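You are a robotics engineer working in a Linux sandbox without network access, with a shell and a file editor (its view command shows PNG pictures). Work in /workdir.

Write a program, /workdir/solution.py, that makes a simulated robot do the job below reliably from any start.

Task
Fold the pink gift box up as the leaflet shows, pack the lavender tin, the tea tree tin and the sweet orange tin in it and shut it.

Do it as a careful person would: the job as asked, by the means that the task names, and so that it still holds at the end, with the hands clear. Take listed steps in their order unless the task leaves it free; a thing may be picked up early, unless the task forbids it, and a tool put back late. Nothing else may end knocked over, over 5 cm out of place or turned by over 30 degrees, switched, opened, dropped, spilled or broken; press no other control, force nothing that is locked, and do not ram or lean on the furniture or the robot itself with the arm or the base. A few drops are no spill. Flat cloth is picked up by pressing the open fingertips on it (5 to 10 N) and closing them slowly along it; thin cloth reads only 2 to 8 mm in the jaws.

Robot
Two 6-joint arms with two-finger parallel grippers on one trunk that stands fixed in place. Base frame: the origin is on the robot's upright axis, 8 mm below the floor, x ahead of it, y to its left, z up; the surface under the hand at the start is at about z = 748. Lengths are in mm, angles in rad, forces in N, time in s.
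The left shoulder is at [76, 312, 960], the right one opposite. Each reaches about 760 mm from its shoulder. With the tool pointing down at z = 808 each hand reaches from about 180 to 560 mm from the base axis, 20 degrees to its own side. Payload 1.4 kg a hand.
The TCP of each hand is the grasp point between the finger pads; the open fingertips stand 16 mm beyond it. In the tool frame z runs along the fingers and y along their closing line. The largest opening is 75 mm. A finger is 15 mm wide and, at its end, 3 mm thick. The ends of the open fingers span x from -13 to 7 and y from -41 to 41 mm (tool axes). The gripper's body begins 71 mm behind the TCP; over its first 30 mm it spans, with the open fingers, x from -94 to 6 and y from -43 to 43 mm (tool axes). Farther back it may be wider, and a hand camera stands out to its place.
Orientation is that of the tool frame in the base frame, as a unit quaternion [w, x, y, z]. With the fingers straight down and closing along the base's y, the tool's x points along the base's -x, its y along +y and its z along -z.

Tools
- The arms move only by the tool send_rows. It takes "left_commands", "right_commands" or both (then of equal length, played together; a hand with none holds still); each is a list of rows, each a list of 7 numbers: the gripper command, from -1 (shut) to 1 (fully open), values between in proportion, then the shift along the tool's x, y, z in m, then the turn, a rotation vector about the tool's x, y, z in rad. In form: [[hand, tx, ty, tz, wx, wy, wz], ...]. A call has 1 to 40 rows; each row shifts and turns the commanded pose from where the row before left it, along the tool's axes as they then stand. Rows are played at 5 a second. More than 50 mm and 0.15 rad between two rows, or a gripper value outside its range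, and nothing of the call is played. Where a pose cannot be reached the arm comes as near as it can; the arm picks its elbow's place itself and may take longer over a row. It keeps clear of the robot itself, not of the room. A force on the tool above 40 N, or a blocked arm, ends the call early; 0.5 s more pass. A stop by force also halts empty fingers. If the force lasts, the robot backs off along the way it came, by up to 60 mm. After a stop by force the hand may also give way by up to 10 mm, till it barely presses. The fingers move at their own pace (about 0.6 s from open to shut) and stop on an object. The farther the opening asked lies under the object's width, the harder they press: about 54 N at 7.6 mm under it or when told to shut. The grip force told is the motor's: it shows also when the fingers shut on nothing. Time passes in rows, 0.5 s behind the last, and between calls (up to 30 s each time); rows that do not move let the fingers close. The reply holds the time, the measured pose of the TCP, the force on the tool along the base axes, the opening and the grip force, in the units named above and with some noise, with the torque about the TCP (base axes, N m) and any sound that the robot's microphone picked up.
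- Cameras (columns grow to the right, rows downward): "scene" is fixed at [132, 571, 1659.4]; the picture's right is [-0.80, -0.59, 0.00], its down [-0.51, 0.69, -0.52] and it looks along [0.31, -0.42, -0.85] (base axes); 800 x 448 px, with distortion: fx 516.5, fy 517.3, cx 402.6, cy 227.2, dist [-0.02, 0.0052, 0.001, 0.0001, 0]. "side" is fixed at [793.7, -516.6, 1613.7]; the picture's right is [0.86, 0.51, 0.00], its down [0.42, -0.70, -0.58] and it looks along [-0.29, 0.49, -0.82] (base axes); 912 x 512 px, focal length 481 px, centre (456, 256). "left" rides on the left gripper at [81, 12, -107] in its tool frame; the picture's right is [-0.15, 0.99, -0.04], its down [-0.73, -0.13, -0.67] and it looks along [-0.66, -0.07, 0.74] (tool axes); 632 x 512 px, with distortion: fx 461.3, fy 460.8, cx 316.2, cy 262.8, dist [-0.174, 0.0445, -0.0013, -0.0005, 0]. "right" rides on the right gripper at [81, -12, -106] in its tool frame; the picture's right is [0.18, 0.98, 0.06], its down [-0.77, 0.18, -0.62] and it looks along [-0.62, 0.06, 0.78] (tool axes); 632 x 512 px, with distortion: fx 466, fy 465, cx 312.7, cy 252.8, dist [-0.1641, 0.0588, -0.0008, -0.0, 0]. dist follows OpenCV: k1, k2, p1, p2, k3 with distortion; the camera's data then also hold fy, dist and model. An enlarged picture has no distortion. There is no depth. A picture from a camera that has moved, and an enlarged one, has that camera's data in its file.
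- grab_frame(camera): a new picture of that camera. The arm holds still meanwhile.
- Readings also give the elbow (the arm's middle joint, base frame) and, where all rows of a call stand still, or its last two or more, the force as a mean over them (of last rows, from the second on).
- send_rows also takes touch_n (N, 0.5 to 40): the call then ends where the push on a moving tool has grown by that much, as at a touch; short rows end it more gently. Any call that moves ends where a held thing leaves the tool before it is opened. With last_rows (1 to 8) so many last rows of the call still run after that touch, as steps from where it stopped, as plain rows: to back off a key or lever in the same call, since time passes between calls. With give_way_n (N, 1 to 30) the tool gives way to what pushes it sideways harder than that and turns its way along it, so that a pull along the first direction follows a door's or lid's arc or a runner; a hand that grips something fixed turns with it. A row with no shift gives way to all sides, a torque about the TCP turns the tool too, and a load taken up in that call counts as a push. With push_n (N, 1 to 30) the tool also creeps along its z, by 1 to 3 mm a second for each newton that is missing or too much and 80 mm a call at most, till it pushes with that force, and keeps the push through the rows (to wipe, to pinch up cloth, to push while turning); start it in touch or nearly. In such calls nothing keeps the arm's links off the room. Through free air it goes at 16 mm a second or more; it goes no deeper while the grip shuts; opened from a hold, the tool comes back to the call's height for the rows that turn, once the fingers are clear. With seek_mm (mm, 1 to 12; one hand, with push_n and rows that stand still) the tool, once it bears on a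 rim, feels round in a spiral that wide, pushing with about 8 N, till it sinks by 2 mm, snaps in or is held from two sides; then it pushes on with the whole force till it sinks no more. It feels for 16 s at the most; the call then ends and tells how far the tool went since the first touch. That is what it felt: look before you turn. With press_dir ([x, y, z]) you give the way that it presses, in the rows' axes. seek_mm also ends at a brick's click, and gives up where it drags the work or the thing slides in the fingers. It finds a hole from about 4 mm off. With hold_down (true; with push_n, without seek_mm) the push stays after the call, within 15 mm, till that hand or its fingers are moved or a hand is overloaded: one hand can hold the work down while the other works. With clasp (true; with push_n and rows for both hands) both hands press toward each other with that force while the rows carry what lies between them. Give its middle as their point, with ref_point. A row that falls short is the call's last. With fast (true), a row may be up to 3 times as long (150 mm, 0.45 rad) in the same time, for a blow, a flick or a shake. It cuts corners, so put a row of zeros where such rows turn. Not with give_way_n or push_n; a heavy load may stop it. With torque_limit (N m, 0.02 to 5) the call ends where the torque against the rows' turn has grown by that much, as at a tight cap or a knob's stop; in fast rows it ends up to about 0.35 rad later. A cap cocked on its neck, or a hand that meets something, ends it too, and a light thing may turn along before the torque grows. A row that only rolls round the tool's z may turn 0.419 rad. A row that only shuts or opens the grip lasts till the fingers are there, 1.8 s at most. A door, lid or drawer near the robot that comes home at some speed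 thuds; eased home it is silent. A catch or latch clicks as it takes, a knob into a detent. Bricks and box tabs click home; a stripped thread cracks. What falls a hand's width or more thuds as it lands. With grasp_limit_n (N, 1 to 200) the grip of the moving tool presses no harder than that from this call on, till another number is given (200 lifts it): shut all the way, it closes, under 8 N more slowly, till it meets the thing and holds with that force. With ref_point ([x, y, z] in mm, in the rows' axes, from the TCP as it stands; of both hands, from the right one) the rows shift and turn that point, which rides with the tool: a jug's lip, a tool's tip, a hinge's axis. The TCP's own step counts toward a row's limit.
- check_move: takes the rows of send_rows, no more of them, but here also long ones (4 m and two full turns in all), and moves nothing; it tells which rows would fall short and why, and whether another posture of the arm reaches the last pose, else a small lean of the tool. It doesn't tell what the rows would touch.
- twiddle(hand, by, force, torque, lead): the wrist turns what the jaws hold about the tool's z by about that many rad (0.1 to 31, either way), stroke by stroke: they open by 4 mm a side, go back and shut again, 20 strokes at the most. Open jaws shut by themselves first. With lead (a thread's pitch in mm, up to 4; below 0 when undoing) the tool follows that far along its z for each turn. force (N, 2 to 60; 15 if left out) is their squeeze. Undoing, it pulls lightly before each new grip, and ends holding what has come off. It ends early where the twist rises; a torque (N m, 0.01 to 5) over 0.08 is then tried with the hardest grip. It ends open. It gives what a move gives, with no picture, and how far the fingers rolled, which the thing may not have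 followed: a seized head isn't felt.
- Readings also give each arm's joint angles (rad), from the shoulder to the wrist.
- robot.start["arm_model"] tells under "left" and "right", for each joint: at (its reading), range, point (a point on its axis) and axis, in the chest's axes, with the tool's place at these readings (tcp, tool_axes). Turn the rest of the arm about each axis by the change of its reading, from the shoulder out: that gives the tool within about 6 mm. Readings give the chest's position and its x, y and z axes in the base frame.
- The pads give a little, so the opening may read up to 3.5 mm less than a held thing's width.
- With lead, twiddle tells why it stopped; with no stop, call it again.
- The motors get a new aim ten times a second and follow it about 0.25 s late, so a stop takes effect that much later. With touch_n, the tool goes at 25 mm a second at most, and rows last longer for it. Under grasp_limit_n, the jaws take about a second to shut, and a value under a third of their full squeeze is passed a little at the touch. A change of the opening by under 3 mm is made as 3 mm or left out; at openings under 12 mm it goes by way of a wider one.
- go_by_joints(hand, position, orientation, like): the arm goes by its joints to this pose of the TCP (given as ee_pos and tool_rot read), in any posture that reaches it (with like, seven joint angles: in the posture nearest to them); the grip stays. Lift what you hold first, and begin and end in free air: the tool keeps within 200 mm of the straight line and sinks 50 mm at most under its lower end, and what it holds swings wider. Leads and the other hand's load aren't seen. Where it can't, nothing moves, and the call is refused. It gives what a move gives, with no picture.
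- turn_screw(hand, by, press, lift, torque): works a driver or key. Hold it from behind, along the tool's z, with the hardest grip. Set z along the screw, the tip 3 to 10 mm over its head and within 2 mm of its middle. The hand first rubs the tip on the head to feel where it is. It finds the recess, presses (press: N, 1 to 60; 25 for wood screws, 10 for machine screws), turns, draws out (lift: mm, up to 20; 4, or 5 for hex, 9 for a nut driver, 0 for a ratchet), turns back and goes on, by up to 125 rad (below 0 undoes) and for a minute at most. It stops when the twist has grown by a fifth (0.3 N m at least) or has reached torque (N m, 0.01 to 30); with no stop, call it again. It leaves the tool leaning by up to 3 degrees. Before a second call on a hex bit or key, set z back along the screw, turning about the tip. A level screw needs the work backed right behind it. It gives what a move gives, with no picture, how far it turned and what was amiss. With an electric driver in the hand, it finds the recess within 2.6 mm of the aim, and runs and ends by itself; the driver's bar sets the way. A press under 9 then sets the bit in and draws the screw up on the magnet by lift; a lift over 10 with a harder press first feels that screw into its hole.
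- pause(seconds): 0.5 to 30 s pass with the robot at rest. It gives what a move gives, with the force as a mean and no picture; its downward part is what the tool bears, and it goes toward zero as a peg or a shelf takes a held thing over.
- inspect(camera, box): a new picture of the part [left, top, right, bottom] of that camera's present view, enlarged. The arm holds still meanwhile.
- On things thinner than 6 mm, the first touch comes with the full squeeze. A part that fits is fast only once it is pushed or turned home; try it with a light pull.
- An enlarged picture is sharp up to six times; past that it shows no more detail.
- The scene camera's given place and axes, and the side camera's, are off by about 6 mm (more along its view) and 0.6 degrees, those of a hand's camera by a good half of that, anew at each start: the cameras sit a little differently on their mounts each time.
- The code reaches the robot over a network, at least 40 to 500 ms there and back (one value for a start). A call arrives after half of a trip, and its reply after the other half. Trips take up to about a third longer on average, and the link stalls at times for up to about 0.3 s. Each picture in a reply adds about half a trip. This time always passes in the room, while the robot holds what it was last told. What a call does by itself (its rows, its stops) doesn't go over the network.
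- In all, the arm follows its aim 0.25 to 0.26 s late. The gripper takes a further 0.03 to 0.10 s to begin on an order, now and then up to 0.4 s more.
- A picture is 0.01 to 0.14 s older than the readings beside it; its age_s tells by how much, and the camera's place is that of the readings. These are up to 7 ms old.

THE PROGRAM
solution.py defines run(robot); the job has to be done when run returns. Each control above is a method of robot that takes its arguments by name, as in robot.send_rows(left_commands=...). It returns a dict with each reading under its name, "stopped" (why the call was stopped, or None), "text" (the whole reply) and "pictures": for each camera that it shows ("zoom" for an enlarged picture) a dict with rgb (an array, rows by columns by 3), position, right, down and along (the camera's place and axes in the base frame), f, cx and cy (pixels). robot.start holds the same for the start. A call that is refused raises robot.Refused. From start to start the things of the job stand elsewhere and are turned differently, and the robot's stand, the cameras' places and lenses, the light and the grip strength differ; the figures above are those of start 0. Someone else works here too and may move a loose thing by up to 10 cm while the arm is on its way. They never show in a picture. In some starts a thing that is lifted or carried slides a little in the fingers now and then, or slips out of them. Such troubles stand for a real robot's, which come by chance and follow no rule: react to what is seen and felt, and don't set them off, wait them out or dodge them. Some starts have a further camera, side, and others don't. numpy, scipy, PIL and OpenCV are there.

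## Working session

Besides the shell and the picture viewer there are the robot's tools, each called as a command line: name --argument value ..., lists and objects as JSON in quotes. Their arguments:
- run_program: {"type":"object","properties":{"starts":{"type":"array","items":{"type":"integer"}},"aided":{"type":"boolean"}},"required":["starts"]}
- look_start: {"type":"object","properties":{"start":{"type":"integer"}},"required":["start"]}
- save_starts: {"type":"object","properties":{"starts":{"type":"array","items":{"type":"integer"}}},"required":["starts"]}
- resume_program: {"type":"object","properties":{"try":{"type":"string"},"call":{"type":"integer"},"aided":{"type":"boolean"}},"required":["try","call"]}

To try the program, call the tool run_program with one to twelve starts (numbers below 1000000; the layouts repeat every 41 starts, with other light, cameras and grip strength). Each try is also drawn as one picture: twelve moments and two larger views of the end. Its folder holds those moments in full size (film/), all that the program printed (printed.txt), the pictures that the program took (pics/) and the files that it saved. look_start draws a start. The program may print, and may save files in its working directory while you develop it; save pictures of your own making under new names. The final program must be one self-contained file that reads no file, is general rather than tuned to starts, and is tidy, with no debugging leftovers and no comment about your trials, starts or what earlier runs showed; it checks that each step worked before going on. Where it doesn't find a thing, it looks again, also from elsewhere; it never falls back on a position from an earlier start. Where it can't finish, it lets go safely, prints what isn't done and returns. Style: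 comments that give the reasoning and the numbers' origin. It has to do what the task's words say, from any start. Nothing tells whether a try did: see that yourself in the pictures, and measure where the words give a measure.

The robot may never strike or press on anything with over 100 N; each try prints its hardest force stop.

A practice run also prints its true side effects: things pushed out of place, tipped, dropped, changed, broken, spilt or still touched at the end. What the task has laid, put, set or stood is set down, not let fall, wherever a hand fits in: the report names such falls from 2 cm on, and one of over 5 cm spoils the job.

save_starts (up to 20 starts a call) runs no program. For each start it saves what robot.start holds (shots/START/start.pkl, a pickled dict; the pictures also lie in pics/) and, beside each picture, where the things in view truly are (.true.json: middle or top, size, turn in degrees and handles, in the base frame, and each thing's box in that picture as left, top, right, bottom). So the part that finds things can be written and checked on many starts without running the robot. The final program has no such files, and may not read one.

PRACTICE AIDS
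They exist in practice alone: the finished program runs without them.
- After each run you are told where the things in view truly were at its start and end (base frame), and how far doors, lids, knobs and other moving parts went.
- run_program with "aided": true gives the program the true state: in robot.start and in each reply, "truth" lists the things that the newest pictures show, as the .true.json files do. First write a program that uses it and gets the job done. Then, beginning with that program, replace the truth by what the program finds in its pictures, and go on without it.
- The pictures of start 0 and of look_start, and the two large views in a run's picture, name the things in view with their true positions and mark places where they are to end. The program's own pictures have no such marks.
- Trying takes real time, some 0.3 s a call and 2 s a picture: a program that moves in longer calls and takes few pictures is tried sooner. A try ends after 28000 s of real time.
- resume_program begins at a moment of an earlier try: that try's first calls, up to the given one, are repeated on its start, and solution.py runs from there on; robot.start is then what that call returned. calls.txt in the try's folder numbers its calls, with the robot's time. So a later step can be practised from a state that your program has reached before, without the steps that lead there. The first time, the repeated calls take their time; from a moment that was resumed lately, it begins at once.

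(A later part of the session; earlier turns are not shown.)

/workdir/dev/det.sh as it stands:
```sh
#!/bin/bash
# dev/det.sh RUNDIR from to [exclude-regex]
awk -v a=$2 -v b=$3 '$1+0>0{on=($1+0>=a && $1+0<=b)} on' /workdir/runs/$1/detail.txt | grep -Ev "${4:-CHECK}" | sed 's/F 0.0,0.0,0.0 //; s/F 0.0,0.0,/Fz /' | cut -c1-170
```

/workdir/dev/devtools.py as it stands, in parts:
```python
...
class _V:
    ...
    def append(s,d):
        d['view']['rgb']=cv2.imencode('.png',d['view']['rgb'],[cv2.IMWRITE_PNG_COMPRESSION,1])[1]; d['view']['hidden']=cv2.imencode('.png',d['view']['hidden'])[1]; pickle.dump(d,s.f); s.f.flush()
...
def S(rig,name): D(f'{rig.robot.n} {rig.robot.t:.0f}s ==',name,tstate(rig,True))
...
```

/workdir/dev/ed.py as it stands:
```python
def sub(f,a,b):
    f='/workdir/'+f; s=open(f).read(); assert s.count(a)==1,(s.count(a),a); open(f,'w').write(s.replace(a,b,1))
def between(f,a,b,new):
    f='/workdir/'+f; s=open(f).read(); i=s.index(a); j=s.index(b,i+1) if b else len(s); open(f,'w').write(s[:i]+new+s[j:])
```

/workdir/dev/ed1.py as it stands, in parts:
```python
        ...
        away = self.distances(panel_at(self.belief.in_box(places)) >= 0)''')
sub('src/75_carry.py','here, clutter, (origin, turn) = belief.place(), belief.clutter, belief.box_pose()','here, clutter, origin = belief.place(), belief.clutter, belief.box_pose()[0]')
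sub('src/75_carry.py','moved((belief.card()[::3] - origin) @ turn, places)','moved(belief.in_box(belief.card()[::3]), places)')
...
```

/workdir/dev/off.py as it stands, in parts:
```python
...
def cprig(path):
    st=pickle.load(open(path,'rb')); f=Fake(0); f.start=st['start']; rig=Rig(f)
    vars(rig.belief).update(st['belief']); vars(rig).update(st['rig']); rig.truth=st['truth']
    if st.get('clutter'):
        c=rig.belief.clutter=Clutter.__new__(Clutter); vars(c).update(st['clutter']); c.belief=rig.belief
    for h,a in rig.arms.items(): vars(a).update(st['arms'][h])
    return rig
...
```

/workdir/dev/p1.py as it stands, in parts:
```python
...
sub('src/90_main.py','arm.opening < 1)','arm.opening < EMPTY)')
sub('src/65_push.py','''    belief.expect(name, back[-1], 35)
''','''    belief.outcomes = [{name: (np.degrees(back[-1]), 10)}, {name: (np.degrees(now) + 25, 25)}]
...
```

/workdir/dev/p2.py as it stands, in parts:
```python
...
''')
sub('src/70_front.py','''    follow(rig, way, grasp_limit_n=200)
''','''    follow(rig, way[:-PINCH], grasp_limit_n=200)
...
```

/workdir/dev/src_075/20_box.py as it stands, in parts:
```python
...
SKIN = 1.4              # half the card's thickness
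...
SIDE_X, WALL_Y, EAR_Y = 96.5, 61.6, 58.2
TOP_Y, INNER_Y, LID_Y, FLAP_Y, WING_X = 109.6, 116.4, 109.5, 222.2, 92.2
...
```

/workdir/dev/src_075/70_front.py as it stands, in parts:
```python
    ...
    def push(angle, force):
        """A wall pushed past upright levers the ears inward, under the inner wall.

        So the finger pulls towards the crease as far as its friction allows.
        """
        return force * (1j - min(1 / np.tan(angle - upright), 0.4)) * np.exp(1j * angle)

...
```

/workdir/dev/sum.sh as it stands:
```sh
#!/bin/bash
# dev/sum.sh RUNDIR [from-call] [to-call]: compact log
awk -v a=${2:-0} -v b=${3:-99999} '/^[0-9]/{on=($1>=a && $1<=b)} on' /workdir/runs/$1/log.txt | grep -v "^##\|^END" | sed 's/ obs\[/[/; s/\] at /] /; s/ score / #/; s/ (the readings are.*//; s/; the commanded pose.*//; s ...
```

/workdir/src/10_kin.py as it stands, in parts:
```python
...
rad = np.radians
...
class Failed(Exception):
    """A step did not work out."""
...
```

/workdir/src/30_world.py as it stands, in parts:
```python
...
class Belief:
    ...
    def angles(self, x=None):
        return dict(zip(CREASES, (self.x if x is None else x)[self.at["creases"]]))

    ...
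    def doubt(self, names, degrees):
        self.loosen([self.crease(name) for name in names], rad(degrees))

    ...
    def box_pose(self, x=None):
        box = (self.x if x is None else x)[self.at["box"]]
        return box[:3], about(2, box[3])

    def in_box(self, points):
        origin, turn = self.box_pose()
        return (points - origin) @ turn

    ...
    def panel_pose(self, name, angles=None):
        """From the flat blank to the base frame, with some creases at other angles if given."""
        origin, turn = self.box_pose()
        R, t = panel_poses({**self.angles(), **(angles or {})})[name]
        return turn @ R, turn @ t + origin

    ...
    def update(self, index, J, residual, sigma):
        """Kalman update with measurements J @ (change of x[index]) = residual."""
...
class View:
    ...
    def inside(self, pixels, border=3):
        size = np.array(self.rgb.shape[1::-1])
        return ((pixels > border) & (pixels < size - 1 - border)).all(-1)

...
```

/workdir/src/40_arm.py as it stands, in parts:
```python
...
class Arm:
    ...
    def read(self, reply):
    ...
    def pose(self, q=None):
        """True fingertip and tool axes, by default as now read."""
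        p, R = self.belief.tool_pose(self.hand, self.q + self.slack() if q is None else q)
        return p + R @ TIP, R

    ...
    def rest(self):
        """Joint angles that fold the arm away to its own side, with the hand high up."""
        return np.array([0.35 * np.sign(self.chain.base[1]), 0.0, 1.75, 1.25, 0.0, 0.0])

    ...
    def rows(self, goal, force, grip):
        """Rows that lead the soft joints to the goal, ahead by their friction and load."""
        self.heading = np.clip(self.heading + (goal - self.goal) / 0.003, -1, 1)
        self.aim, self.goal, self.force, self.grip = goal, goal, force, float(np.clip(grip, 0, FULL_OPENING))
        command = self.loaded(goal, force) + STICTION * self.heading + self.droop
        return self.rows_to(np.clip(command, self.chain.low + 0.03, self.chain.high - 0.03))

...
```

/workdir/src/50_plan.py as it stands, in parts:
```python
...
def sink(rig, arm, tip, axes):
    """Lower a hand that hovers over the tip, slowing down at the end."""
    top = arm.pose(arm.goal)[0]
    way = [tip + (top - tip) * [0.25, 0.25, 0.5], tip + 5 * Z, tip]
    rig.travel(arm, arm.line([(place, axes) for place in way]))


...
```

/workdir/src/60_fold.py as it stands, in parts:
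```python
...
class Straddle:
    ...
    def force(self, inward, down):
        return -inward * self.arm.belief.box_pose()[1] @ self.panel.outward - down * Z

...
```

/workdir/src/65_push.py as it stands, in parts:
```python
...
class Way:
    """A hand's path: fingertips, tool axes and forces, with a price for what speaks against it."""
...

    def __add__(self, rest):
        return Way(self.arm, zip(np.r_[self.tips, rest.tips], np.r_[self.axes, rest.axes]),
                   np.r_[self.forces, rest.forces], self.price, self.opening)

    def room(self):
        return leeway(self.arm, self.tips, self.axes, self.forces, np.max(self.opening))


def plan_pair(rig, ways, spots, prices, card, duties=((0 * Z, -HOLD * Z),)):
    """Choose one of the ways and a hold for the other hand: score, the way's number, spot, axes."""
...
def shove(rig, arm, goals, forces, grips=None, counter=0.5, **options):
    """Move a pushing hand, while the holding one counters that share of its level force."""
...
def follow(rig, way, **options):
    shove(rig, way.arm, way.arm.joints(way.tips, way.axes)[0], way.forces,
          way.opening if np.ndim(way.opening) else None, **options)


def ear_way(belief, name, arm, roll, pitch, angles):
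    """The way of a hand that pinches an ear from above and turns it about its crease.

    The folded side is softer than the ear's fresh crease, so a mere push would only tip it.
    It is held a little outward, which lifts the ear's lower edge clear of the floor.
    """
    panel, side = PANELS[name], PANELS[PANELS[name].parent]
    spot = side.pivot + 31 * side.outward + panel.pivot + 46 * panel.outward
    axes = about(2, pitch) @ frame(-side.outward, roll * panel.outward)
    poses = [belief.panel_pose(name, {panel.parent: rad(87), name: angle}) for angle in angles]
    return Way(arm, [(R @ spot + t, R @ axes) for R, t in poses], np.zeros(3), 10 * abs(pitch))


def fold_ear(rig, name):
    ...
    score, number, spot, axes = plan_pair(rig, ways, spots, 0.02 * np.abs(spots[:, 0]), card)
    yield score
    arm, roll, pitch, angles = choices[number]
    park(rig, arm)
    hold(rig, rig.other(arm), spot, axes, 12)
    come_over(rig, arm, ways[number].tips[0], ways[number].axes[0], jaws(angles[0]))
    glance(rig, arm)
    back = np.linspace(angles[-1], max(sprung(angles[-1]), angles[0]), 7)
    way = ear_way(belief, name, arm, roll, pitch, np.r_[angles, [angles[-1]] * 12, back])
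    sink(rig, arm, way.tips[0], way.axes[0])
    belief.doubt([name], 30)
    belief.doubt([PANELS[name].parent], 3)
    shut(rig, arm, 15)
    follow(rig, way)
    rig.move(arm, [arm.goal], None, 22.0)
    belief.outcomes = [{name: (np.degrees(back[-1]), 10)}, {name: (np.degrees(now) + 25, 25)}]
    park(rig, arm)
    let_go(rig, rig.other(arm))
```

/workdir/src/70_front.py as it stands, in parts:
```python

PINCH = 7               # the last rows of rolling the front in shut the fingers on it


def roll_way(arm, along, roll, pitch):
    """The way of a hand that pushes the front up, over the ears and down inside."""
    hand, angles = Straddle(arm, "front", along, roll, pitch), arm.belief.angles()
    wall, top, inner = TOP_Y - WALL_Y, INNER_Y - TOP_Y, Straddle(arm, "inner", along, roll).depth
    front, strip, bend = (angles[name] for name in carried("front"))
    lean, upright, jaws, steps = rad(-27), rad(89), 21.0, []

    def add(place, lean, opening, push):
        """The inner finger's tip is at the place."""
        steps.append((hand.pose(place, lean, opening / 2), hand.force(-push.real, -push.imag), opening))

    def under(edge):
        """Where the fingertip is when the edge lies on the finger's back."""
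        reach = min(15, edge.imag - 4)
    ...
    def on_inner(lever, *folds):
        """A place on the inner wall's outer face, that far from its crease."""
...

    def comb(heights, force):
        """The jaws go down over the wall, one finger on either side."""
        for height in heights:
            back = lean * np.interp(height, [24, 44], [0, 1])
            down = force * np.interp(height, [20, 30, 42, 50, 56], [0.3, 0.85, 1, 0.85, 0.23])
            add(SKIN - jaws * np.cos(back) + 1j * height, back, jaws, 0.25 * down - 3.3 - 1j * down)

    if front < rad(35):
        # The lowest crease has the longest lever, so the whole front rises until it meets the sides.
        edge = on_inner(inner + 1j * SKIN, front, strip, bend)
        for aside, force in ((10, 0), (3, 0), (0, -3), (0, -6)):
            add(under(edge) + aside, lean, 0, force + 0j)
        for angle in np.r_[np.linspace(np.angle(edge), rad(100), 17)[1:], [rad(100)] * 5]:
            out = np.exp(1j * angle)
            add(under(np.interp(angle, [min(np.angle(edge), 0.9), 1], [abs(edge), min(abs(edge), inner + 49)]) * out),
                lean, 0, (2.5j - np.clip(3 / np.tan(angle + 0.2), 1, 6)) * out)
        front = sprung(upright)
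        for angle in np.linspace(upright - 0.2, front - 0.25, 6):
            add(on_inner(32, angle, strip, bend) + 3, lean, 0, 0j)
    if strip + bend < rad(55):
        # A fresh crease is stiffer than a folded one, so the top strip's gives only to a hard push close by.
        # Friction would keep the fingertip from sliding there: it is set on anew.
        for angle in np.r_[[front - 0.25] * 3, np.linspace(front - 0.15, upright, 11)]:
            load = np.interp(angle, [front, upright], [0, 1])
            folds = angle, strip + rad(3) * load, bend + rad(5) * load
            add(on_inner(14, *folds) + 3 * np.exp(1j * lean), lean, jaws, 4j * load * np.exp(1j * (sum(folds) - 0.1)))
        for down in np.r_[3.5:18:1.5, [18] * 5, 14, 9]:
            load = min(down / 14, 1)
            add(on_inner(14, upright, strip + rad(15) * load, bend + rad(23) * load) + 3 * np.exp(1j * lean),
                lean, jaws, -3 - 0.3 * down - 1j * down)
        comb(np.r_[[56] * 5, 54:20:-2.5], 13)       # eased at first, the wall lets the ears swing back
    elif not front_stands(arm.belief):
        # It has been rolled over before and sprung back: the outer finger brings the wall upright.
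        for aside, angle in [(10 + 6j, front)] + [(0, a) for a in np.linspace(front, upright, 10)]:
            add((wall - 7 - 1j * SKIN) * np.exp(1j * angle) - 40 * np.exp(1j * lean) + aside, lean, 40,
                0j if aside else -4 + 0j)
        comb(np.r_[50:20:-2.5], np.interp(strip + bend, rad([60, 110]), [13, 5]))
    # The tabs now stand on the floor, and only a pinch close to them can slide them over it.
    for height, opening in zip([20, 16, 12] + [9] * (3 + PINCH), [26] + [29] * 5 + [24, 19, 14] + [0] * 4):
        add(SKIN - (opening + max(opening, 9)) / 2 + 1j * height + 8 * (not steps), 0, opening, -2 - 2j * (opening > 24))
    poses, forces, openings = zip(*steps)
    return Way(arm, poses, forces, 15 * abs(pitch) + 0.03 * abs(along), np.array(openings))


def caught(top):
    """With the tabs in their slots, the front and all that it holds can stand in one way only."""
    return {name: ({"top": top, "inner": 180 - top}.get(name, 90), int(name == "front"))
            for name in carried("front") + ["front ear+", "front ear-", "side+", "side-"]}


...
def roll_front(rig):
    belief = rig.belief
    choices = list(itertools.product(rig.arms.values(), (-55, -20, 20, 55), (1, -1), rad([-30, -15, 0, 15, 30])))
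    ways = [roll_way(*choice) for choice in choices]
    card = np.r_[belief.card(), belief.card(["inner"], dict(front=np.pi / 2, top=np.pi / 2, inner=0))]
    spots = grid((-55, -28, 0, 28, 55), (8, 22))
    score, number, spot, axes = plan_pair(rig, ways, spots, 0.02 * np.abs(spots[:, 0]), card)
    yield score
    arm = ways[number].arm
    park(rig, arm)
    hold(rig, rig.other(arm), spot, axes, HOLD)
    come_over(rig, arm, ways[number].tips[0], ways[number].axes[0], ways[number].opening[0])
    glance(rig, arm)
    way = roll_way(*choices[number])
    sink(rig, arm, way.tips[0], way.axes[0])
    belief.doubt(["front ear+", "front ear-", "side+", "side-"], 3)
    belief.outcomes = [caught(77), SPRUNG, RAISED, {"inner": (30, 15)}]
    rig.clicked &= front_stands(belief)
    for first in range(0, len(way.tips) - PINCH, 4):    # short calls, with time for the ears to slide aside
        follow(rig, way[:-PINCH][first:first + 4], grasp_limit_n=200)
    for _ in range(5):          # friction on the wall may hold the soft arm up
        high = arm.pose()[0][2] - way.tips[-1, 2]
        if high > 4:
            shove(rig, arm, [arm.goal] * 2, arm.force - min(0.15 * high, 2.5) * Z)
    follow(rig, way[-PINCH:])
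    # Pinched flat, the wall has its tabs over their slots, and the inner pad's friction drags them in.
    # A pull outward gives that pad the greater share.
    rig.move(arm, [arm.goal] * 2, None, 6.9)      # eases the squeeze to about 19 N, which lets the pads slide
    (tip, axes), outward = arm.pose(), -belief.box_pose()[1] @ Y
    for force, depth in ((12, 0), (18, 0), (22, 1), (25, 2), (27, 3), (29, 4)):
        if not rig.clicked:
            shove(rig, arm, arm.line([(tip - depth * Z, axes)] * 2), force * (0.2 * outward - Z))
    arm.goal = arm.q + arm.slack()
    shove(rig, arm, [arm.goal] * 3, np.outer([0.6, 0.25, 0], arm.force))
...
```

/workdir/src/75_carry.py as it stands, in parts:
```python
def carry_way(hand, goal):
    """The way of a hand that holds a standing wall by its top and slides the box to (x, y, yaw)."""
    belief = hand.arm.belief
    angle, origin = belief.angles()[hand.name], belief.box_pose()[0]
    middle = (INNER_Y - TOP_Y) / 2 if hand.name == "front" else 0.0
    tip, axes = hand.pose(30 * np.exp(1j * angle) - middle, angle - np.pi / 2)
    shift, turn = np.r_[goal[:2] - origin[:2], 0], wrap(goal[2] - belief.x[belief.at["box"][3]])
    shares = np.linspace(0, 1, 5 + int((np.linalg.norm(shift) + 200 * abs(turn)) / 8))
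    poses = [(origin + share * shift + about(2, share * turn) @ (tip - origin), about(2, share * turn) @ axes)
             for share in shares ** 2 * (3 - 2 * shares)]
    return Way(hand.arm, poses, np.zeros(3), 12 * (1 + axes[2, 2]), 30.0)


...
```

```bash
cd /workdir/dev && cat > p3.py <<'E'
from ed import *
F='src/70_front.py'
sub(F,'''PINCH = 7               # the last rows of rolling the front in shut the fingers on it


def roll_way(arm, along, roll, pitch):
    """The way of a hand that pushes the front up, over the ears and down inside."""''','''def roll_ways(arm, along, roll, pitch):
    """The ways, by phase, of a hand that pushes the front up, over the ears and down inside."""''')
sub(F,"lean, upright, jaws, steps = rad(-27), rad(89), 21.0, []","lean, upright, jaws, phases = rad(-27), rad(89), 21.0, {}")
sub(F,'''        steps.append((hand.pose(place, lean, opening / 2), hand.force(-push.real, -push.imag), opening))
''','''        phases.setdefault(phase, []).append(
            (hand.pose(place, lean, opening / 2), hand.force(-push.real, -push.imag), opening))
''')
sub(F,'''        edge = on_inner(inner + 1j * SKIN, front, strip, bend)
''','''        phase, edge = "raise", on_inner(inner + 1j * SKIN, front, strip, bend)
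''')
sub(F,'''it is set on anew.
''','''it is set on anew.
        phase = "set on"
''')
sub(F,'''        for down in np.r_[3.5:18:1.5''','''        phase = "break"
        for down in np.r_[3.5:18:1.5''')
sub(F,'''        comb(np.r_[[56] * 5''','''        phase = "comb"
        comb(np.r_[[56] * 5''')
sub(F,'''brings the wall upright.
''','''brings the wall upright.
        phase = "comb"
''')
between(F,'''    for height, opening in zip([20, 16, 12]''','def caught','''    standing_already = not phases
    for height, opening in zip([20, 16, 12] + [9] * 10, [26] + [29] * 5 + [24, 19, 14] + [0] * 4):
        phase = "straddle" if opening > 24 else "pinch"
        add(SKIN - (opening + max(opening, 9)) / 2 + 1j * height + 8 * (not phases), 0, opening,
            -2 - 2j * (opening > 24))
    return {phase: Way(arm, poses, forces, 15 * abs(pitch) + 0.03 * abs(along), np.array(openings))
            for phase, steps in phases.items() for poses, forces, openings in [zip(*steps)]}


def roll(rig, ways):
    """Go through the phases, with a check on the fingertip after each one that matters."""
    higher = 0.0
    for phase, way in ways.items():
        arm = way.arm

        def go(way):
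            """Short calls give the ears time to slide aside. Returns the miss in the box's axes."""
            for first in range(0, len(way.tips), 4):
                follow(rig, way[first:first + 4].shifted(higher * Z), grasp_limit_n=200)
            return (arm.pose()[0] - way.tips[-1]) @ rig.belief.box_pose()[1]

        miss = go(way)
        for _ in range(2):
            if phase == "set on" and abs(miss[2] - 1) > 3.5:        # the lever has to be right to a quarter
                go(way[::-2])
                higher += 1 - miss[2]
                miss = go(way)
        if phase == "break" and miss[1] < -6:       # going on would fold the wrong crease for good
            raise Failed("the top of the front wall does not give")
        for _ in range(5):
            if phase == "straddle" and miss[2] > 4:                 # friction on the wall holds the soft arm up
                shove(rig, arm, [arm.goal] * 2, arm.force - min(0.15 * miss[2], 2.5) * Z)
                miss = arm.pose()[0] - way.tips[-1]


''')
sub(F,'''    standing_already = not phases
''','')
sub(F,"    ways = [roll_way(*choice) for choice in choices]","    ways = [functools.reduce(Way.__add__, roll_ways(*choice).values()) for choice in choices]")
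between(F,'''    way = roll_way(*choices[number])''','    belief.doubt(["front ear+"','''    ways = roll_ways(*choices[number])
    first = next(iter(ways.values()))
    sink(rig, arm, first.tips[0], first.axes[0])
''')
between(F,'''    for first in range(0, len(way.tips) - PINCH''','    # Pinched flat','''    roll(rig, ways)
''')
F='src/65_push.py'
between(F,'    def __add__(self, rest):','    def room(self)','''    def __add__(self, rest):
        return Way(self.arm, zip(np.r_[self.tips, rest.tips], np.r_[self.axes, rest.axes]),
                   np.r_[self.forces, rest.forces], self.price,
                   np.r_[self.opening, rest.opening] if np.ndim(self.opening) else self.opening)

    def shifted(self, shift):
        return Way(self.arm, zip(self.tips + shift, self.axes), self.forces, self.price, self.opening)

''')
sub(F,'def ear_way(belief, name, arm, roll, pitch, angles):','def ear_way(belief, name, arm, roll, pitch, angles, sides=rad(87)):')
sub(F,'''    poses = [belief.panel_pose(name, {panel.parent: rad(87), name: angle}) for angle in angles]''','''    poses = [belief.panel_pose(name, {panel.parent: lean, name: angle}) for angle, lean in np.broadcast(angles, sides)]''')
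sub(F,'''    way = ear_way(belief, name, arm, roll, pitch, np.r_[angles, [angles[-1]] * 12, back])
''','''    # The side is left upright: if it leant outward, the front would later wedge it farther out.
    turn = np.r_[angles, [angles[-1]] * 12, back, [back[-1]] * 2]
    way = ear_way(belief, name, arm, roll, pitch, turn, rad(np.r_[[87] * (len(turn) - 5), 88.5, 90, 91, 91, 91]))
''')
sub('src/75_carry.py','''    middle = (INNER_Y''','''    angle = np.pi / 2 if angle > rad(80) else angle         # the pads set it upright
    middle = (INNER_Y''')
E
python3 p3.py; head -30 ../src/10_kin.py | grep -n import; cat ../src/80_lid.py; grep -h "follow . .* F [-0-9.]*,[0-9.]*,-\(9.0\|14\|3.0\) " ../runs/098_start{2,3,4,48,10}/detail.txt | cut -c1-70
```

```text
1:import contextlib
2:import itertools
3:import re
5:import cv2
6:import numpy as np


LID_MOMENT = 190.0      # N mm, from pushing the lid over
LID_SPAN = 50.0         # mm between the fingers that stand on the lid
TUCK = 4.8              # N bend the flap far enough in to pass the front wall
SHUT = {"back": (88, 3), "lid": (90, 10), "flap": (88, 0), "wing+": (90, 0), "wing-": (90, 0),
        "back ear+": (90, 0), "back ear-": (90, 0)}
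AJAR = {"back": (50, 8), "lid": (35, 20), "flap": (60, 20)}


def lift_way(arm, along, roll, pitch, backs):
    """The way of a hand that pinches the flap and so raises the lid and the back wall."""
    panel = PANELS["flap"]
    spot = panel.pivot + 24 * panel.outward + along * X
    axes = about(2, pitch) @ frame(-panel.outward, roll * X)
    poses = [arm.belief.panel_pose("flap", dict(back=back, lid=min(0.6 * back, rad(10)))) for back in backs]
    return Way(arm, [(R @ spot + t, R @ axes) for R, t in poses], np.outer(np.minimum(6 * backs, 1.5), Z),
               10 * abs(pitch), 30.0)


def lift_back(rig):
    belief = rig.belief
    backs = np.linspace(belief.angles()["back"], rad(40), 16)
    choices = list(itertools.product(rig.arms.values(), (-30, 0, 30), (1, -1), rad([-30, -15, 0, 15, 30])))
    ways = [lift_way(*choice, backs[::3]) for choice in choices]
    spots = grid((-55, -28, 0, 28, 55), (-15, 0, 15))
    score, number, spot, axes = plan_pair(rig, ways, spots, 0.02 * np.abs(spots[:, 0]) - 0.1 * spots[:, 1],
                                          belief.card())
    yield score
    arm = ways[number].arm
    park(rig, arm)
    hold(rig, rig.other(arm), spot, axes, 16)
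    come_over(rig, arm, ways[number].tips[0], ways[number].axes[0], 30.0)
    glance(rig, arm)
    way = lift_way(*choices[number], np.r_[backs, [backs[-1]] * 12, np.linspace(backs[-1], sprung(backs[-1]), 8)])
    sink(rig, arm, way.tips[0], way.axes[0])
    belief.doubt(["back", "lid", "flap"], [8, 3, 6])
    shut(rig, arm, 20)
    follow(rig, way)
    rig.move(arm, [arm.goal], np.zeros(3), 30.0)
    belief.expect("back", sprung(backs[-1]), 8)
    park(rig, arm)
    let_go(rig, rig.other(arm))


def lid_way(arm, along, roll, pitch, lean, stages, opening=0.0):
    """The way of a hand that pushes the back wall upright and the lid over and down.

    Each stage gives the back wall's angle, the lid's, and the share of the push that is due.
    """
    hand, wall, lid, steps = Straddle(arm, "back", along, roll, pitch), LID_Y - WALL_Y, FLAP_Y - LID_Y, []
    for back, bend, share in stages:
        # The lid's front edge lies on the finger's back at first, later its face on the fingertip.
        out, lever = np.exp(1j * (back + bend)), np.interp(back + bend, [1.3, 1.9], [lid - 18, LID_SPAN + 18])
        edge = wall * np.exp(1j * back) + (lid - 1j * SKIN) * out
        slope = max(back + bend, np.pi / 2 + lean + 0.17)
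        tip = edge - (lid - lever) * np.exp(1j * slope) + 3.1 * np.exp(1j * lean) - 12 * min(share, 0)
        push = (max(share, 0) * np.interp(bend, [0.2, 0.4], [PANELS["back"].moment / (lever + wall), LID_MOMENT / lever])
                * (1j - np.interp(back + bend, [0.3, 1.2], [1.0, 0.2])) * out)
        steps.append((hand.pose(tip, lean, opening / 2), hand.force(-push.real, -push.imag)))
    return Way(arm, *zip(*steps), 15 * abs(pitch) + 0.03 * abs(along), opening)


def tuck_way(arm, along, axes, stages):
    """The way of a fingertip that pushes the flap in; stages give the lid's angle, the flap's and the push."""
    belief, steps = arm.belief, []
    for lid, flap, force in stages:
        R, t = belief.panel_pose("flap", dict(back=rad(89), lid=lid, flap=flap))
        corner = axes @ (np.clip(3 * R[:, 2] @ axes, -1, 1) * [7, 3.1, 0])
        tip = R @ [along, FLAP_Y + 29, -SKIN] + t - corner
        tip[2] = max(tip[2], belief.table() + TOP_Y - WALL_Y + 6 + standing(axes)[2])
        # Square to the flap, the push would drive the lid down; friction lets it point higher.
        steps.append(((tip, axes), force * (R[:, 2] - np.interp(flap, rad([85, 106]), [0.45, 0.15]) * R[:, 1])))
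    return Way(arm, *zip(*steps))


def press_way(arm, along, roll, pitch, stages):
    """The way of a hand that stands square on the lid; stages give its angle and the push ahead and down.

    The finger by the crease pins the box to the table, and the other one gives the lid the hand's angle.
    """
    hand, middle = Straddle(arm, "back", along, roll, pitch), 15 + LID_SPAN / 2 - 1j * SKIN
    poses = [hand.pose(1j * (LID_Y - WALL_Y + middle * np.exp(1j * lid)), lid - np.pi / 2) for lid, _, _ in stages]
    return Way(arm, poses, [hand.force(*push) for _, *push in stages], 15 * abs(pitch) + 0.03 * abs(along), LID_SPAN)


def follow_both(rig, *ways):
    rig.play({way.arm: way.arm.steps(way.arm.joints(way.tips, way.axes)[0], way.forces) for way in ways})


def up_and_over(belief, last):
    """Stages that take the lid from where it rests to this angle on the upright back wall."""
    back, lid = belief.angles()["back"], belief.angles()["lid"]
    bent = max(lid, rad(10))
    return ([(back, lid, share) for share in (-1, -0.3, 0)]
            + [(angle, bent, min(0.5 + angle - back, 1)) for angle in np.arange(back, np.pi / 2, 0.07)]
            + [(np.pi / 2, angle, 1) for angle in np.r_[bent:last:0.07, max(bent, last)]])


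def raise_back(rig):
    belief = rig.belief
    stages = up_and_over(belief, 0)
    stages += stages[-1:] * 12 + [(rad(a), rad(6), (a - 46) / 80) for a in range(88, 30, -4)]
    choices = list(itertools.product(rig.arms.values(), (-30, 0, 30), (1, -1), rad([-30, -15, 0, 15, 30]),
                                     rad([-35, -20])))
    ways = [lid_way(*choice, stages[::4]) for choice in choices]
    card = np.r_[belief.card(), belief.card(carried("lid"), dict(back=np.pi / 2, lid=rad(15)))]
    spots = grid((-55, -28, 0, 28, 55), (-20, -5))
    score, number, spot, axes = plan_pair(rig, ways, spots, 0.05 * np.abs(spots[:, 0]), card)
    yield score
    arm = ways[number].arm
    park(rig, arm)
    hold(rig, rig.other(arm), spot, axes, 16)
    come_over(rig, arm, ways[number].tips[0], ways[number].axes[0])
    glance(rig, arm)
    way = lid_way(*choices[number], stages)
    sink(rig, arm, way.tips[0], way.axes[0])
    belief.doubt(["back", "lid"], [15, 6])
    follow(rig, way)
    belief.expect("back", rad(45), 15)
    park(rig, arm)
    let_go(rig, rig.other(arm))


def lead(arm):
    """How far a fingertip is beyond its goal, towards the back of the box."""
    return (arm.pose()[0] - arm.pose(arm.goal)[0]) @ arm.belief.box_pose()[1][:, 1]


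def tuck_flap(rig, choice, along, axes):
    """Bend the flap in with one fingertip while the other hand lowers the lid, until it is behind the wall."""
    arm, finger, flap, lid = choice[0], rig.other(choice[0]), rig.belief.angles()["flap"], rad(58)

    def both(stages):
        """The hand on the lid takes up the tuck, and 3 N more keep the back wall upright."""
        presses = [(lid, push + 1.5 + 2 * share, 6 + 9 * share) for lid, _, push in stages
                   for share in [1 if lid > rad(60) else min(push / TUCK, 1)]]
        follow_both(rig, tuck_way(finger, along, axes, stages), press_way(*choice, presses))

    before, more = lead(arm), 0.0
    follow_both(rig, press_way(*choice, np.linspace((rad(50), 1.5, 3), (lid, 1.5, 6), 5)))
    rig.travel(finger, finger.line([(tuck_way(finger, along, axes, [(lid, flap - 0.25, 0)]).tips[0], axes)]))
    path = np.r_[np.linspace((lid, flap - 0.1), (lid, rad(108)), 12), np.linspace((lid, rad(108)), rad([72, 106]), 6)]
    for part in path.reshape(-1, 3, 2):
        both(np.c_[part, np.interp(part[:, 1], [flap - 0.05, flap + 0.05, rad(106)], [0, 2.5 + more, TUCK + more])])
        # The arm gives 5 mm a newton, and a flap that is bent too far no longer holds the lid.
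        more = np.clip(more - 0.15 * (lead(finger) - lead(arm) + before), -2.5, 3)
    both([(rad(75), rad(105), TUCK + more), (rad(77), rad(95), 3), (rad(79), rad(85), 0), (rad(80), rad(55), 0)])


def level_lid(rig, choice, first):
    """Turn the lid down till it lies level: nothing stops it there, and only the flap's friction holds it."""
    follow_both(rig, press_way(*choice, np.linspace((first, 3.5, 15), (rad(91), 3.5, 15), 8)))
    rig.wait(5)
    let_go(rig, choice[0])


def lid_choices(rig):
    return list(itertools.product(rig.arms.values(), (-30, 0, 30), (1, -1), rad([-30, -15, 0, 15, 30])))


def close_lid(rig):
    belief, choices, lean = rig.belief, lid_choices(rig), rad(-40)
    over, back = up_and_over(belief, np.pi / 2 + lean), belief.box_pose()[1] @ Y
    ways = [lid_way(*choice, lean, over[::4], LID_SPAN) + press_way(*choice, [(rad(60), 9, 15), (rad(80), 9, 15)])
            for choice in choices]
    card = np.concatenate([belief.card(carried("lid"), dict(back=np.pi / 2, lid=rad(a))) for a in (0, 20, 35, 50)])
    spots = grid((-50, -25, 0, 25, 50), [3.6 - WALL_Y]) + (TOP_Y - WALL_Y + 1) * Z
    score, number, spot, axes = plan_pair(rig, ways, spots, 0.1 * np.abs(spots[:, 0]), card,
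                                          [(0 * Z, -11 * Z), (12 * back + 30 * Z, TUCK * back)])
    yield score
    choice, arm = choices[number], ways[number].arm
    holder = rig.other(arm)
    park(rig, arm)
    hold(rig, holder, spot, axes, 11)       # pressed harder, it slips off the narrow top of the wall
    come_over(rig, arm, ways[number].tips[0], ways[number].axes[0], LID_SPAN)
    glance(rig, arm)
    way = lid_way(*choice, lean, over, LID_SPAN)
    sink(rig, arm, way.tips[0], way.axes[0])
    belief.outcomes = [SHUT, AJAR]
    follow(rig, way, counter=1.0)
    rig.move(holder, [holder.goal] * 3, np.outer([0.6, 0.25, 0], holder.force))
    tip = holder.pose(holder.goal)[0]
    rig.travel(holder, holder.line([(tip + 6 * Z - 5 * back, axes), (tip + 12 * Z - 35 * back, axes)]))
    tuck_flap(rig, choice, spot[0], axes)
    park(rig, holder)
    level_lid(rig, choice, rad(80))


def lid_slope(belief):
    """How far the lid has come over from standing upright."""
    return belief.angles()["back"] + belief.angles()["lid"] - np.pi / 2


def press_lid(rig):
    """Take a lid whose flap is in the rest of the way down."""
    choices, first = lid_choices(rig), lid_slope(rig.belief)
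    stages = [(first, 0, 0), (first, 1, 5), (first, 2, 10), (first, 3.5, 15)]
    ways = [press_way(*choice, stages) for choice in choices]
    scores = [worth(way.room()[0].min()) - way.price for way in ways]
    yield max(scores)
    choice, way = choices[np.argmax(scores)], ways[np.argmax(scores)]
    park(rig, rig.other(way.arm))
    come_over(rig, way.arm, way.tips[0], way.axes[0], LID_SPAN)
    glance(rig, way.arm)
    way = press_way(*choice, stages)
    sink(rig, way.arm, way.tips[0] + 5 * Z, way.axes[0])
    rig.belief.outcomes = [SHUT, AJAR]
    follow_both(rig, way)
    level_lid(rig, choice, first)
682 follow l -17,-55,52 err -2.8,-3.4,4.2 F -0.0,2.6,-3.0 |9| open 20.
653 follow l -44,-55,33 err 4.2,-2.0,-17 F 0.0,2.6,-3.0 |2| open 21.7 
629 follow l -20,-53,52 err -0.2,1.1,1.2 F 0.0,2.6,-3.0 |7| open 21.1 
642 follow l -15,-54,50 err -1.5,-1.6,2.1 F 0.0,2.6,-3.0 |8| open 21.2
677 follow l 25,-53,50 err -1.4,-0.3,0.7 F 0.0,2.6,-3.0 |6| open 20.9 
```

```bash
cd /workdir/dev && python3 - <<'E'
from ed import *
sub('src/10_kin.py','import itertools\n','import functools\nimport itertools\n')
F='src/70_front.py'
between(F,'''        def go(way):''','def caught','''        def go(way):
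            """Short calls give the ears time to slide aside. Returns by how much the hand ends too high."""
            for first in range(0, len(way.tips), 4):
                follow(rig, way[first:first + 4].shifted(higher * Z), grasp_limit_n=200)
            return arm.pose()[0][2] - way.tips[-1, 2]

        high = go(way)
        for _ in range(2):
            if phase == "set on" and abs(high - 1) > 3.5:       # the lever has to be right to a quarter
                go(way[::-2])
                higher += 1 - high
                high = go(way)
        if phase == "break" and rig.belief.in_box(arm.pose()[0])[1] < -WALL_Y - 1:
            raise Failed("the top of the front wall does not give")     # to go on would fold the wrong crease
        for _ in range(5):
            if phase == "straddle" and high > 4:                # friction on the wall holds the soft arm up
                shove(rig, arm, [arm.goal] * 2, arm.force - min(0.15 * high, 2.5) * Z)
                high = arm.pose()[0][2] - way.tips[-1, 2]


''')
E
cd ..; for r in 10 53 2; do echo "== $r"; n=$(grep -m1 -E "$([ $r = 10 ] && echo 'RAISE_PANEL flap' || echo CLOSE_LID)" runs/098_start$r/log.txt | cut -d' ' -f1); dev/sum.sh 098_start$r $((n-25)) $((n+190)) | cut -c1-230; done
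```

```text
== 10

904 RAISE_PANEL flap 121 0 #19 [11] 374,-136,167 flap=37^70
936 RAISE_PANEL flap 121 0 #19 [11] 375,-138,167 flap=71^127 [4] 375,-138,167
974 LIFT_BACK #24 [13] 375,-138,167 back=15^24
1026 CARRY 385,-135,178 #25 [4] 388,-133,178
1045 RAISE_BACK #10 TROUBLE the right hand has met something [ 'raise_back', 'sink', 'travel'] [6] 389,-118,178 back=9/7 lid=-3/-1
1078 RAISE_BACK #10 [13] 389,-116,177 flap=65/26
== 53

1438 CLOSE_LID #20 [11] 388,-101,179 front=85/89 back=56/51^91 lid=43/47^87 flap=33^95
1505 CLOSE_LID #21 TROUBLE the left hand has met something [ 'close_lid', 'tuck_flap', 'travel'] [15] 388,-97,182 front=90 back=51^85 lid=47^72 flap=37/33 be-=93/87
1561 CLOSE_LID #14 TROUBLE the right hand has met something [ 'close_lid', 'come_over', 'swing_to', 'travel'] [6] 389,-98,182
1591 CLOSE_LID #14 TROUBLE the right hand has met something [ 'close_lid', 'come_over', 'swing_to', 'travel'] [6] 389,-98,182 flap=33 be-=90/87
1621 CLOSE_LID #13 TROUBLE the right hand has met something [ 'close_lid', 'come_over', 'swing_to', 'travel'] [6] 389,-99,182
== 2

1216 CLOSE_LID #15 [11] 370,-120,176 front=85/89 back=57/52^91 lid=48/52^88 flap=22/24^92
1281 CLOSE_LID #16 TROUBLE the left hand cannot reach along its way [ 'close_lid', 'line'] [15] 371,-110,176 front=96/89 back=43/52^88 lid=61/52^64 flap=27/25 be+=91/87 w+=88
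1333 CLOSE_LID #14 TROUBLE the left hand has met something [ 'close_lid', 'tuck_flap', 'travel'] [13] 373,-97,182 back=52^91 lid=46/52^71 flap=38/24 be+=87
1387 CLOSE_LID #11 [48] 750,109,273 front=171/89 top=75/90 inner=113/89 back=19/52^87 lid=52/55^92 flap=64/-6 s+=37/92 s-=113/92 fe+=3/90 fe-=-37/90 be+=98/88 be-=24/88^ TROUBLE the box does not look as it should ['work', 'f', 'sh
```

```bash
cd /workdir; f(){ echo "== $1"; dev/det.sh 098_start$1 $2 $3 | grep -Ev "^evidence|hold|land|let_go" | sed 's/box=\[\([-0-9]*\), \([-0-9]*\), [0-9]*\],/b\1,\2,/; s/follow_both/fb/; s/,t0//' | cut -c1-135; }; f 53 1450 1492; f 2 1232 1268; n=$(grep -m1 CLOSE_LID runs/098_start3/log.txt | cut -d' ' -f1); f 3 $((n+16)) $((n+50)); f 10 1055 1068; f 10 1090 1102; grep -h "RAISE_BACK" -A1 runs/098_start{53,2}/log.txt | cut -c1-150
```

```text
== 53
1456 glance r -1.0,1.0,0.0
1458 sink r -28,212,68 err 2.1,2.6,-0.9 |2| open 50.0 0.1 
1460 follow r -31,33,75 err -1.1,1.2,0.7 F -0.0,-1.4,-2.5 |7| open 49.8 0.0 front=90 back=91 lid=49 be-=90
1462 close_lid l 2.6,-55,54 err 2.4,0.3,-1.4 |4| 
1464 close_lid l 1.1,-88,67 err 0.8,2.2,0.1 |1| front=89 back=90
1466 fb r -32,30,71 err -1.5,1.5,1.1 F -0.0,-1.5,-6.0 |5| open 49.8 0.0 lid=57
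1468 tuck_flap l -1.7,-58,104 err -1.3,-1.7,1.9 |3| lid=58
1470 fb l -3.6,-55,91 err -0.6,-0.1,-1.0 F 0.0,2.0,-0.9 |2| flap=74
1472 fb l -3.7,-53,85 err 0.3,0.4,-0.9 F 0.0,3.5,-0.8 |5| lid=61 flap=85
1474 fb l -5.6,-50,84 err -1.2,0.8,3.6 F 0.0,4.1,-0.8 |7| lid=66 flap=95
1476 fb l -9.5,-48,84 err -6.0,-2.2,6.1 F 0.0,4.3,-0.5 |8| back=88 lid=71 flap=90 be-=89
1478 fb l -7.8,-45,83 err -4.6,4.5,15 F -0.0,4.7,-0.1 |7| back=85 lid=74 flap=86
1480 fb l -7.6,-44,82 err -5.0,7.8,24 F -0.0,4.5,0.4 |8| lid=75
1482 fb l -3.1,-71,64 err 0.1,0.5,6.6 |1| b379,-102,178 back=90 lid=69 flap=93 be-=90
1484 rise l -1.7,-71,172 err 1.6,0.1,1.3 |2| be+=90
1486 swing_to l 87,-496,230 err -2.4,-0.9,-1.0 |2| flap=92
1488 fb r -32,20,74 err -1.4,-1.1,25 F 0.0,-3.5,-15 |26| open 49.4 0.0 flap=90
== 2
1232 glance r 0.1,-1.0,0.0
1234 sink r -34,202,75 err 2.7,0.1,-0.5 |3| open 50.3 0.0 front=90
1236 follow r -38,34,74 err -1.9,2.9,0.7 F 0.0,-1.4,-2.5 |5| open 50.3 0.1 back=91 lid=49 be-=90
1238 close_lid l 1.0,-57,54 err -0.3,-0.5,-0.3 |2| front=89 back=90
1240 close_lid l 2.4,-90,65 err 1.2,0.8,-1.2 |4| 
1242 fb r -38,27,70 err -1.5,-0.1,1.6 F -0.0,-1.5,-6.0 |6| open 50.0 0.1 b374,-119,175 lid=57
1244 tuck_flap l 1.0,-56,103 err -2.6,-1.0,-0.7 |2| 
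1246 fb l -0.5,-52,97 err -3.4,0.8,2.9 F -0.0,2.1,-1.0 |4| lid=59 flap=76
1248 fb l -0.7,-50,92 err -2.5,0.1,4.3 F -0.0,2.8,-0.7 |6| lid=60 flap=90
1250 fb l -0.7,-50,87 err -1.3,-2.5,4.9 F -0.0,2.9,-0.5 |7| back=88 lid=65 flap=92
1252 fb l -5.1,-48,86 err -4.5,-4.1,8.3 F 0.0,3.6,-0.4 |11| back=85 lid=72 flap=86 be-=89
1254 fb l -3.3,-48,80 err -1.8,-1.4,12 F 0.0,4.2,-0.1 |12| b374,-119,176 lid=75 flap=84 w-=89
1256 fb l -3.3,-48,80 err -0.6,1.9,21 F -0.0,4.3,0.4 |10| 
1258 fb l 6.4,-64,65 err 3.9,4.2,7.1 |4| b375,-118,176 back=90 lid=80 flap=60 be-=90
1260 rise l 4.3,-67,178 err 1.8,2.0,0.9 |2| flap=59 be+=90
1262 swing_to l 107,-512,238 err -0.1,3.2,0.8 |3| b375,-118,175
1264 fb r -40,19,53 err -3.3,-2.6,5.9 F -0.0,-3.5,-15 |18| open 49.6 0.1 lid=88 flap=7
== 3
1490 glance r 0.3,1.1,0.0
1492 sink r 1.6,212,66 err 1.6,1.4,-1.7 |1| open 49.8 0.0 
1494 follow r -0.4,36,71 err -0.4,4.3,-4.0 F 0.0,-1.4,-2.5 |7| open 49.8 0.1 back=91 lid=50 be+=90 be-=90
1496 close_lid l 48,-53,52 err 1.7,0.7,0.0 |1| front=89 back=90
1498 close_lid l 48,-86,65 err 1.8,2.6,1.9 |3| 
1500 fb r -0.8,33,67 err -0.8,4.6,-3.0 F -0.0,-1.5,-6.0 |10| open 49.8 0.0 lid=58
1502 tuck_flap l 46,-58,100 err -0.7,-0.0,1.2 |3| 
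1504 fb l 46,-54,91 err -0.5,1.6,0.6 F 0.0,1.9,-0.8 |2| b390,-77,178 back=91 lid=59 flap=79
1506 fb l 47,-50,87 err -0.4,2.9,1.7 F 0.0,3.2,-0.7 |3| flap=92
1508 fb l 46,-47,84 err -1.0,2.2,1.7 F -0.0,3.4,-0.6 |4| back=90 flap=105
1510 fb l 46,-42,83 err -1.6,2.1,2.8 F -0.0,3.7,-0.4 |5| flap=117
1512 fb l 48,-42,73 err 0.2,4.4,3.3 F -0.0,3.4,-0.1 |3| back=91 lid=64 flap=120
1514 fb l 48,-46,57 err -0.1,3.7,1.8 F -0.0,2.7,0.3 |3| lid=73 flap=118
1516 fb l 50,-69,55 err 2.9,2.8,0.3 |1| back=90 lid=81 flap=97
1520 swing_to l 105,-468,233 err 0.5,-1.9,0.3 |2| lid=82
1522 fb r 0.2,26,49 err 0.1,4.6,0.7 F 0.0,-3.5,-15 |18| open 50.2 1.7 lid=92 flap=88
== 10
1061 glance r -0.4,-1.3,0.0
1063 sink r -1.0,216,37 err -1.0,-8.0,15 |8| back=2 lid=-3 flap=103
TROUBLE the right hand has met something ['attempt', 'perform', 'perform', 'spy', 'raise_back', 'sink', 'travel']
1065 lift_off l -5.7,-5.9,2.5 err 1.4,-0.5,-3.3 |5| flap=105
1067 rise l -4.3,-4.9,110 err 2.8,0.4,-3.5 |3| b378,-135,178,t6 lid=-1 flap=104
== 10
1096 glance r 0.5,-1.4,0.0
1098 sink r -5.1,242,2.3 err -5.1,9.3,2.7 |4| back=3 lid=-4 flap=2
1102 follow r 0.9,191,72 err 0.9,-2.2,-3.3 |1| back=7 lid=-2 flap=26
1147 RAISE_BACK score 10
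  1192 1816s obs[13] at 387,-134,178 e(8,2,-3,0) back=43
--
1043 RAISE_BACK score 9
  1086 1685s obs[13] at 377,-124,175 e(2,-1,-5,0) back=43
```

```bash
cd /workdir/dev && cat > tucks.py <<'E'
from off import *
import re
for run in sys.argv[1:]:
    d='/workdir/runs/'+run; L=open(d+'/detail.txt').read().split('\n')
    n0=[int(l.split()[0]) for l in L if 'CLOSE_LID' in l][0]
    cp=min(int(l.split()[0]) for l in open(d+'/cps.txt') if int(l.split()[0])>=n0-60); rig=cprig(f'{d}/cp_{cp}.pkl'); b=rig.belief
    f=open(d+'/views.pkl','rb'); X_=None
    while True:
        v=pickle.load(f)
        if v['n']>n0+30: b.x=v['x']; break
    st={}; S={}
    for l in L:
        if 'obs[' in l: continue
        st.update(re.findall(r' (back|lid|flap)=(-?\d+)',l))
        if l[:1].isdigit(): S[int(l.split()[0])]=dict(st)
    print(run); o,B=b.box_pose(); rows={}
    for n,name,h,goal,q,head,force,cmd in pickle.load(open(d+'/moves.pkl','rb')):
        if n0<n<n0+54 and name=='follow_both':
            a=rig.arms[h]; a.q,a.heading,a.force=q,head,force; t,R=a.pose(); tg,Rg=a.pose(goal); p=b.in_box(t); ax=B.T@R; axg=B.T@Rg
            if h=='right': rear=p+28*ax[:,1]*np.sign(ax[1,1]); s=f"R rear {rear[1]:.0f},{rear[2]:.0f} lean {np.degrees(np.arctan(ax[2,1]/ax[1,1])):.0f}/{np.degrees(np.arctan(axg[2,1]/axg[1,1])):.0f} F {(force@B)[1]:.1f},{force[2]:.0f}"
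            else: s=f"L {p[1]:.0f},{p[2]:.0f} e{(t-tg)[2]:.0f}"; lz=ax
            rows[n]=rows.get(n,'')+' '+s
    for n,s in list(rows.items())[:7]: print(' ',s,*S[n].values())
    print('  left z',lz[:,2].round(2),'x',lz[:,0].round(2))
E
python3 tucks.py 098_start53 098_start2 098_start3 098_start4 098_start42
```

```text
098_start53
   R rear 54,57 lean -32/-32 F -1.5,-6 90 57 72
   L -55,91 e-1 R rear 53,57 lean -32/-32 F -4.4,-10 90 58 74
   L -53,85 e-1 R rear 53,57 lean -31/-32 F -6.2,-12 90 61 85
   L -50,84 e4 R rear 52,56 lean -31/-32 F -7.1,-13 90 66 95
   L -48,84 e6 R rear 54,56 lean -30/-32 F -7.6,-14 88 71 90
   L -45,83 e15 R rear 56,56 lean -25/-26 F -8.2,-15 85 74 86
   L -44,82 e24 R rear 56,57 lean -19/-18 F -7.9,-15 85 75 86
  left z [-0.29  0.73 -0.62] x [0.57 0.65 0.5 ]
098_start2
   R rear 51,55 lean -32/-32 F -1.5,-6 90 72 57
   L -52,97 e3 R rear 50,55 lean -32/-32 F -4.5,-10 90 76 59
   L -50,92 e4 R rear 51,55 lean -32/-32 F -5.2,-11 90 90 60
   L -50,87 e5 R rear 52,55 lean -31/-32 F -5.6,-11 88 92 65
   L -48,86 e8 R rear 54,54 lean -30/-32 F -6.6,-13 85 86 72
   L -48,80 e12 R rear 53,54 lean -25/-26 F -7.6,-15 85 84 75
   L -48,80 e21 R rear 53,54 lean -19/-18 F -7.8,-15 85 84 75
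  left z [ 0.12  0.81 -0.57] x [0.79 0.27 0.56]
098_start3
   R rear 57,53 lean -31/-32 F -1.5,-6 90 74 58
   L -54,91 e1 R rear 56,53 lean -31/-32 F -4.2,-10 91 79 59
   L -50,87 e2 R rear 56,53 lean -31/-32 F -5.7,-12 91 92 59
   L -47,84 e2 R rear 56,53 lean -31/-32 F -6.3,-12 90 105 59
   L -42,83 e3 R rear 56,53 lean -31/-32 F -6.7,-13 90 117 59
   L -42,73 e3 R rear 56,53 lean -25/-26 F -6.9,-15 91 120 64
   L -46,57 e2 R rear 55,52 lean -17/-18 F -6.2,-15 91 118 73
  left z [-0.15  0.57 -0.81] x [ 0.99  0.07 -0.13]
098_start4
   R rear 55,54 lean -32/-32 F -1.5,-6 90 58 74
   L -54,90 e-1 R rear 55,54 lean -32/-32 F -4.2,-10 90 58 79
   L -52,85 e-0 R rear 54,54 lean -31/-32 F -6.1,-12 90 60 90
   L -50,83 e2 R rear 54,54 lean -31/-32 F -7.0,-13 90 64 100
   L -47,78 e1 R rear 54,54 lean -31/-32 F -7.9,-14 91 62 114
   L -46,69 e1 R rear 53,55 lean -26/-26 F -8.1,-15 91 64 117
   L -50,61 e3 R rear 52,53 lean -17/-18 F -7.6,-15 90 72 116
  left z [-0.26  0.73 -0.64] x [0.6  0.64 0.49]
098_start42
   R rear 52,54 lean -32/-32 F -1.5,-6 90 73 57
   L -52,97 e2 R rear 51,54 lean -32/-32 F -4.3,-10 90 81 58
   L -50,93 e5 R rear 51,54 lean -31/-32 F -6.0,-12 90 94 59
   L -49,85 e4 R rear 52,54 lean -31/-32 F -6.9,-13 90 108 59
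   L -45,75 e-1 R rear 51,54 lean -31/-32 F -7.9,-14 90 125 58
   L -43,68 e2 R rear 50,52 lean -26/-26 F -7.8,-15 90 130 63
   L -49,59 e-0 R rear 49,51 lean -18/-18 F -6.9,-15 90 128 72
  left z [ 0.03  0.8  -0.6 ] x [0.33 0.56 0.76]
```

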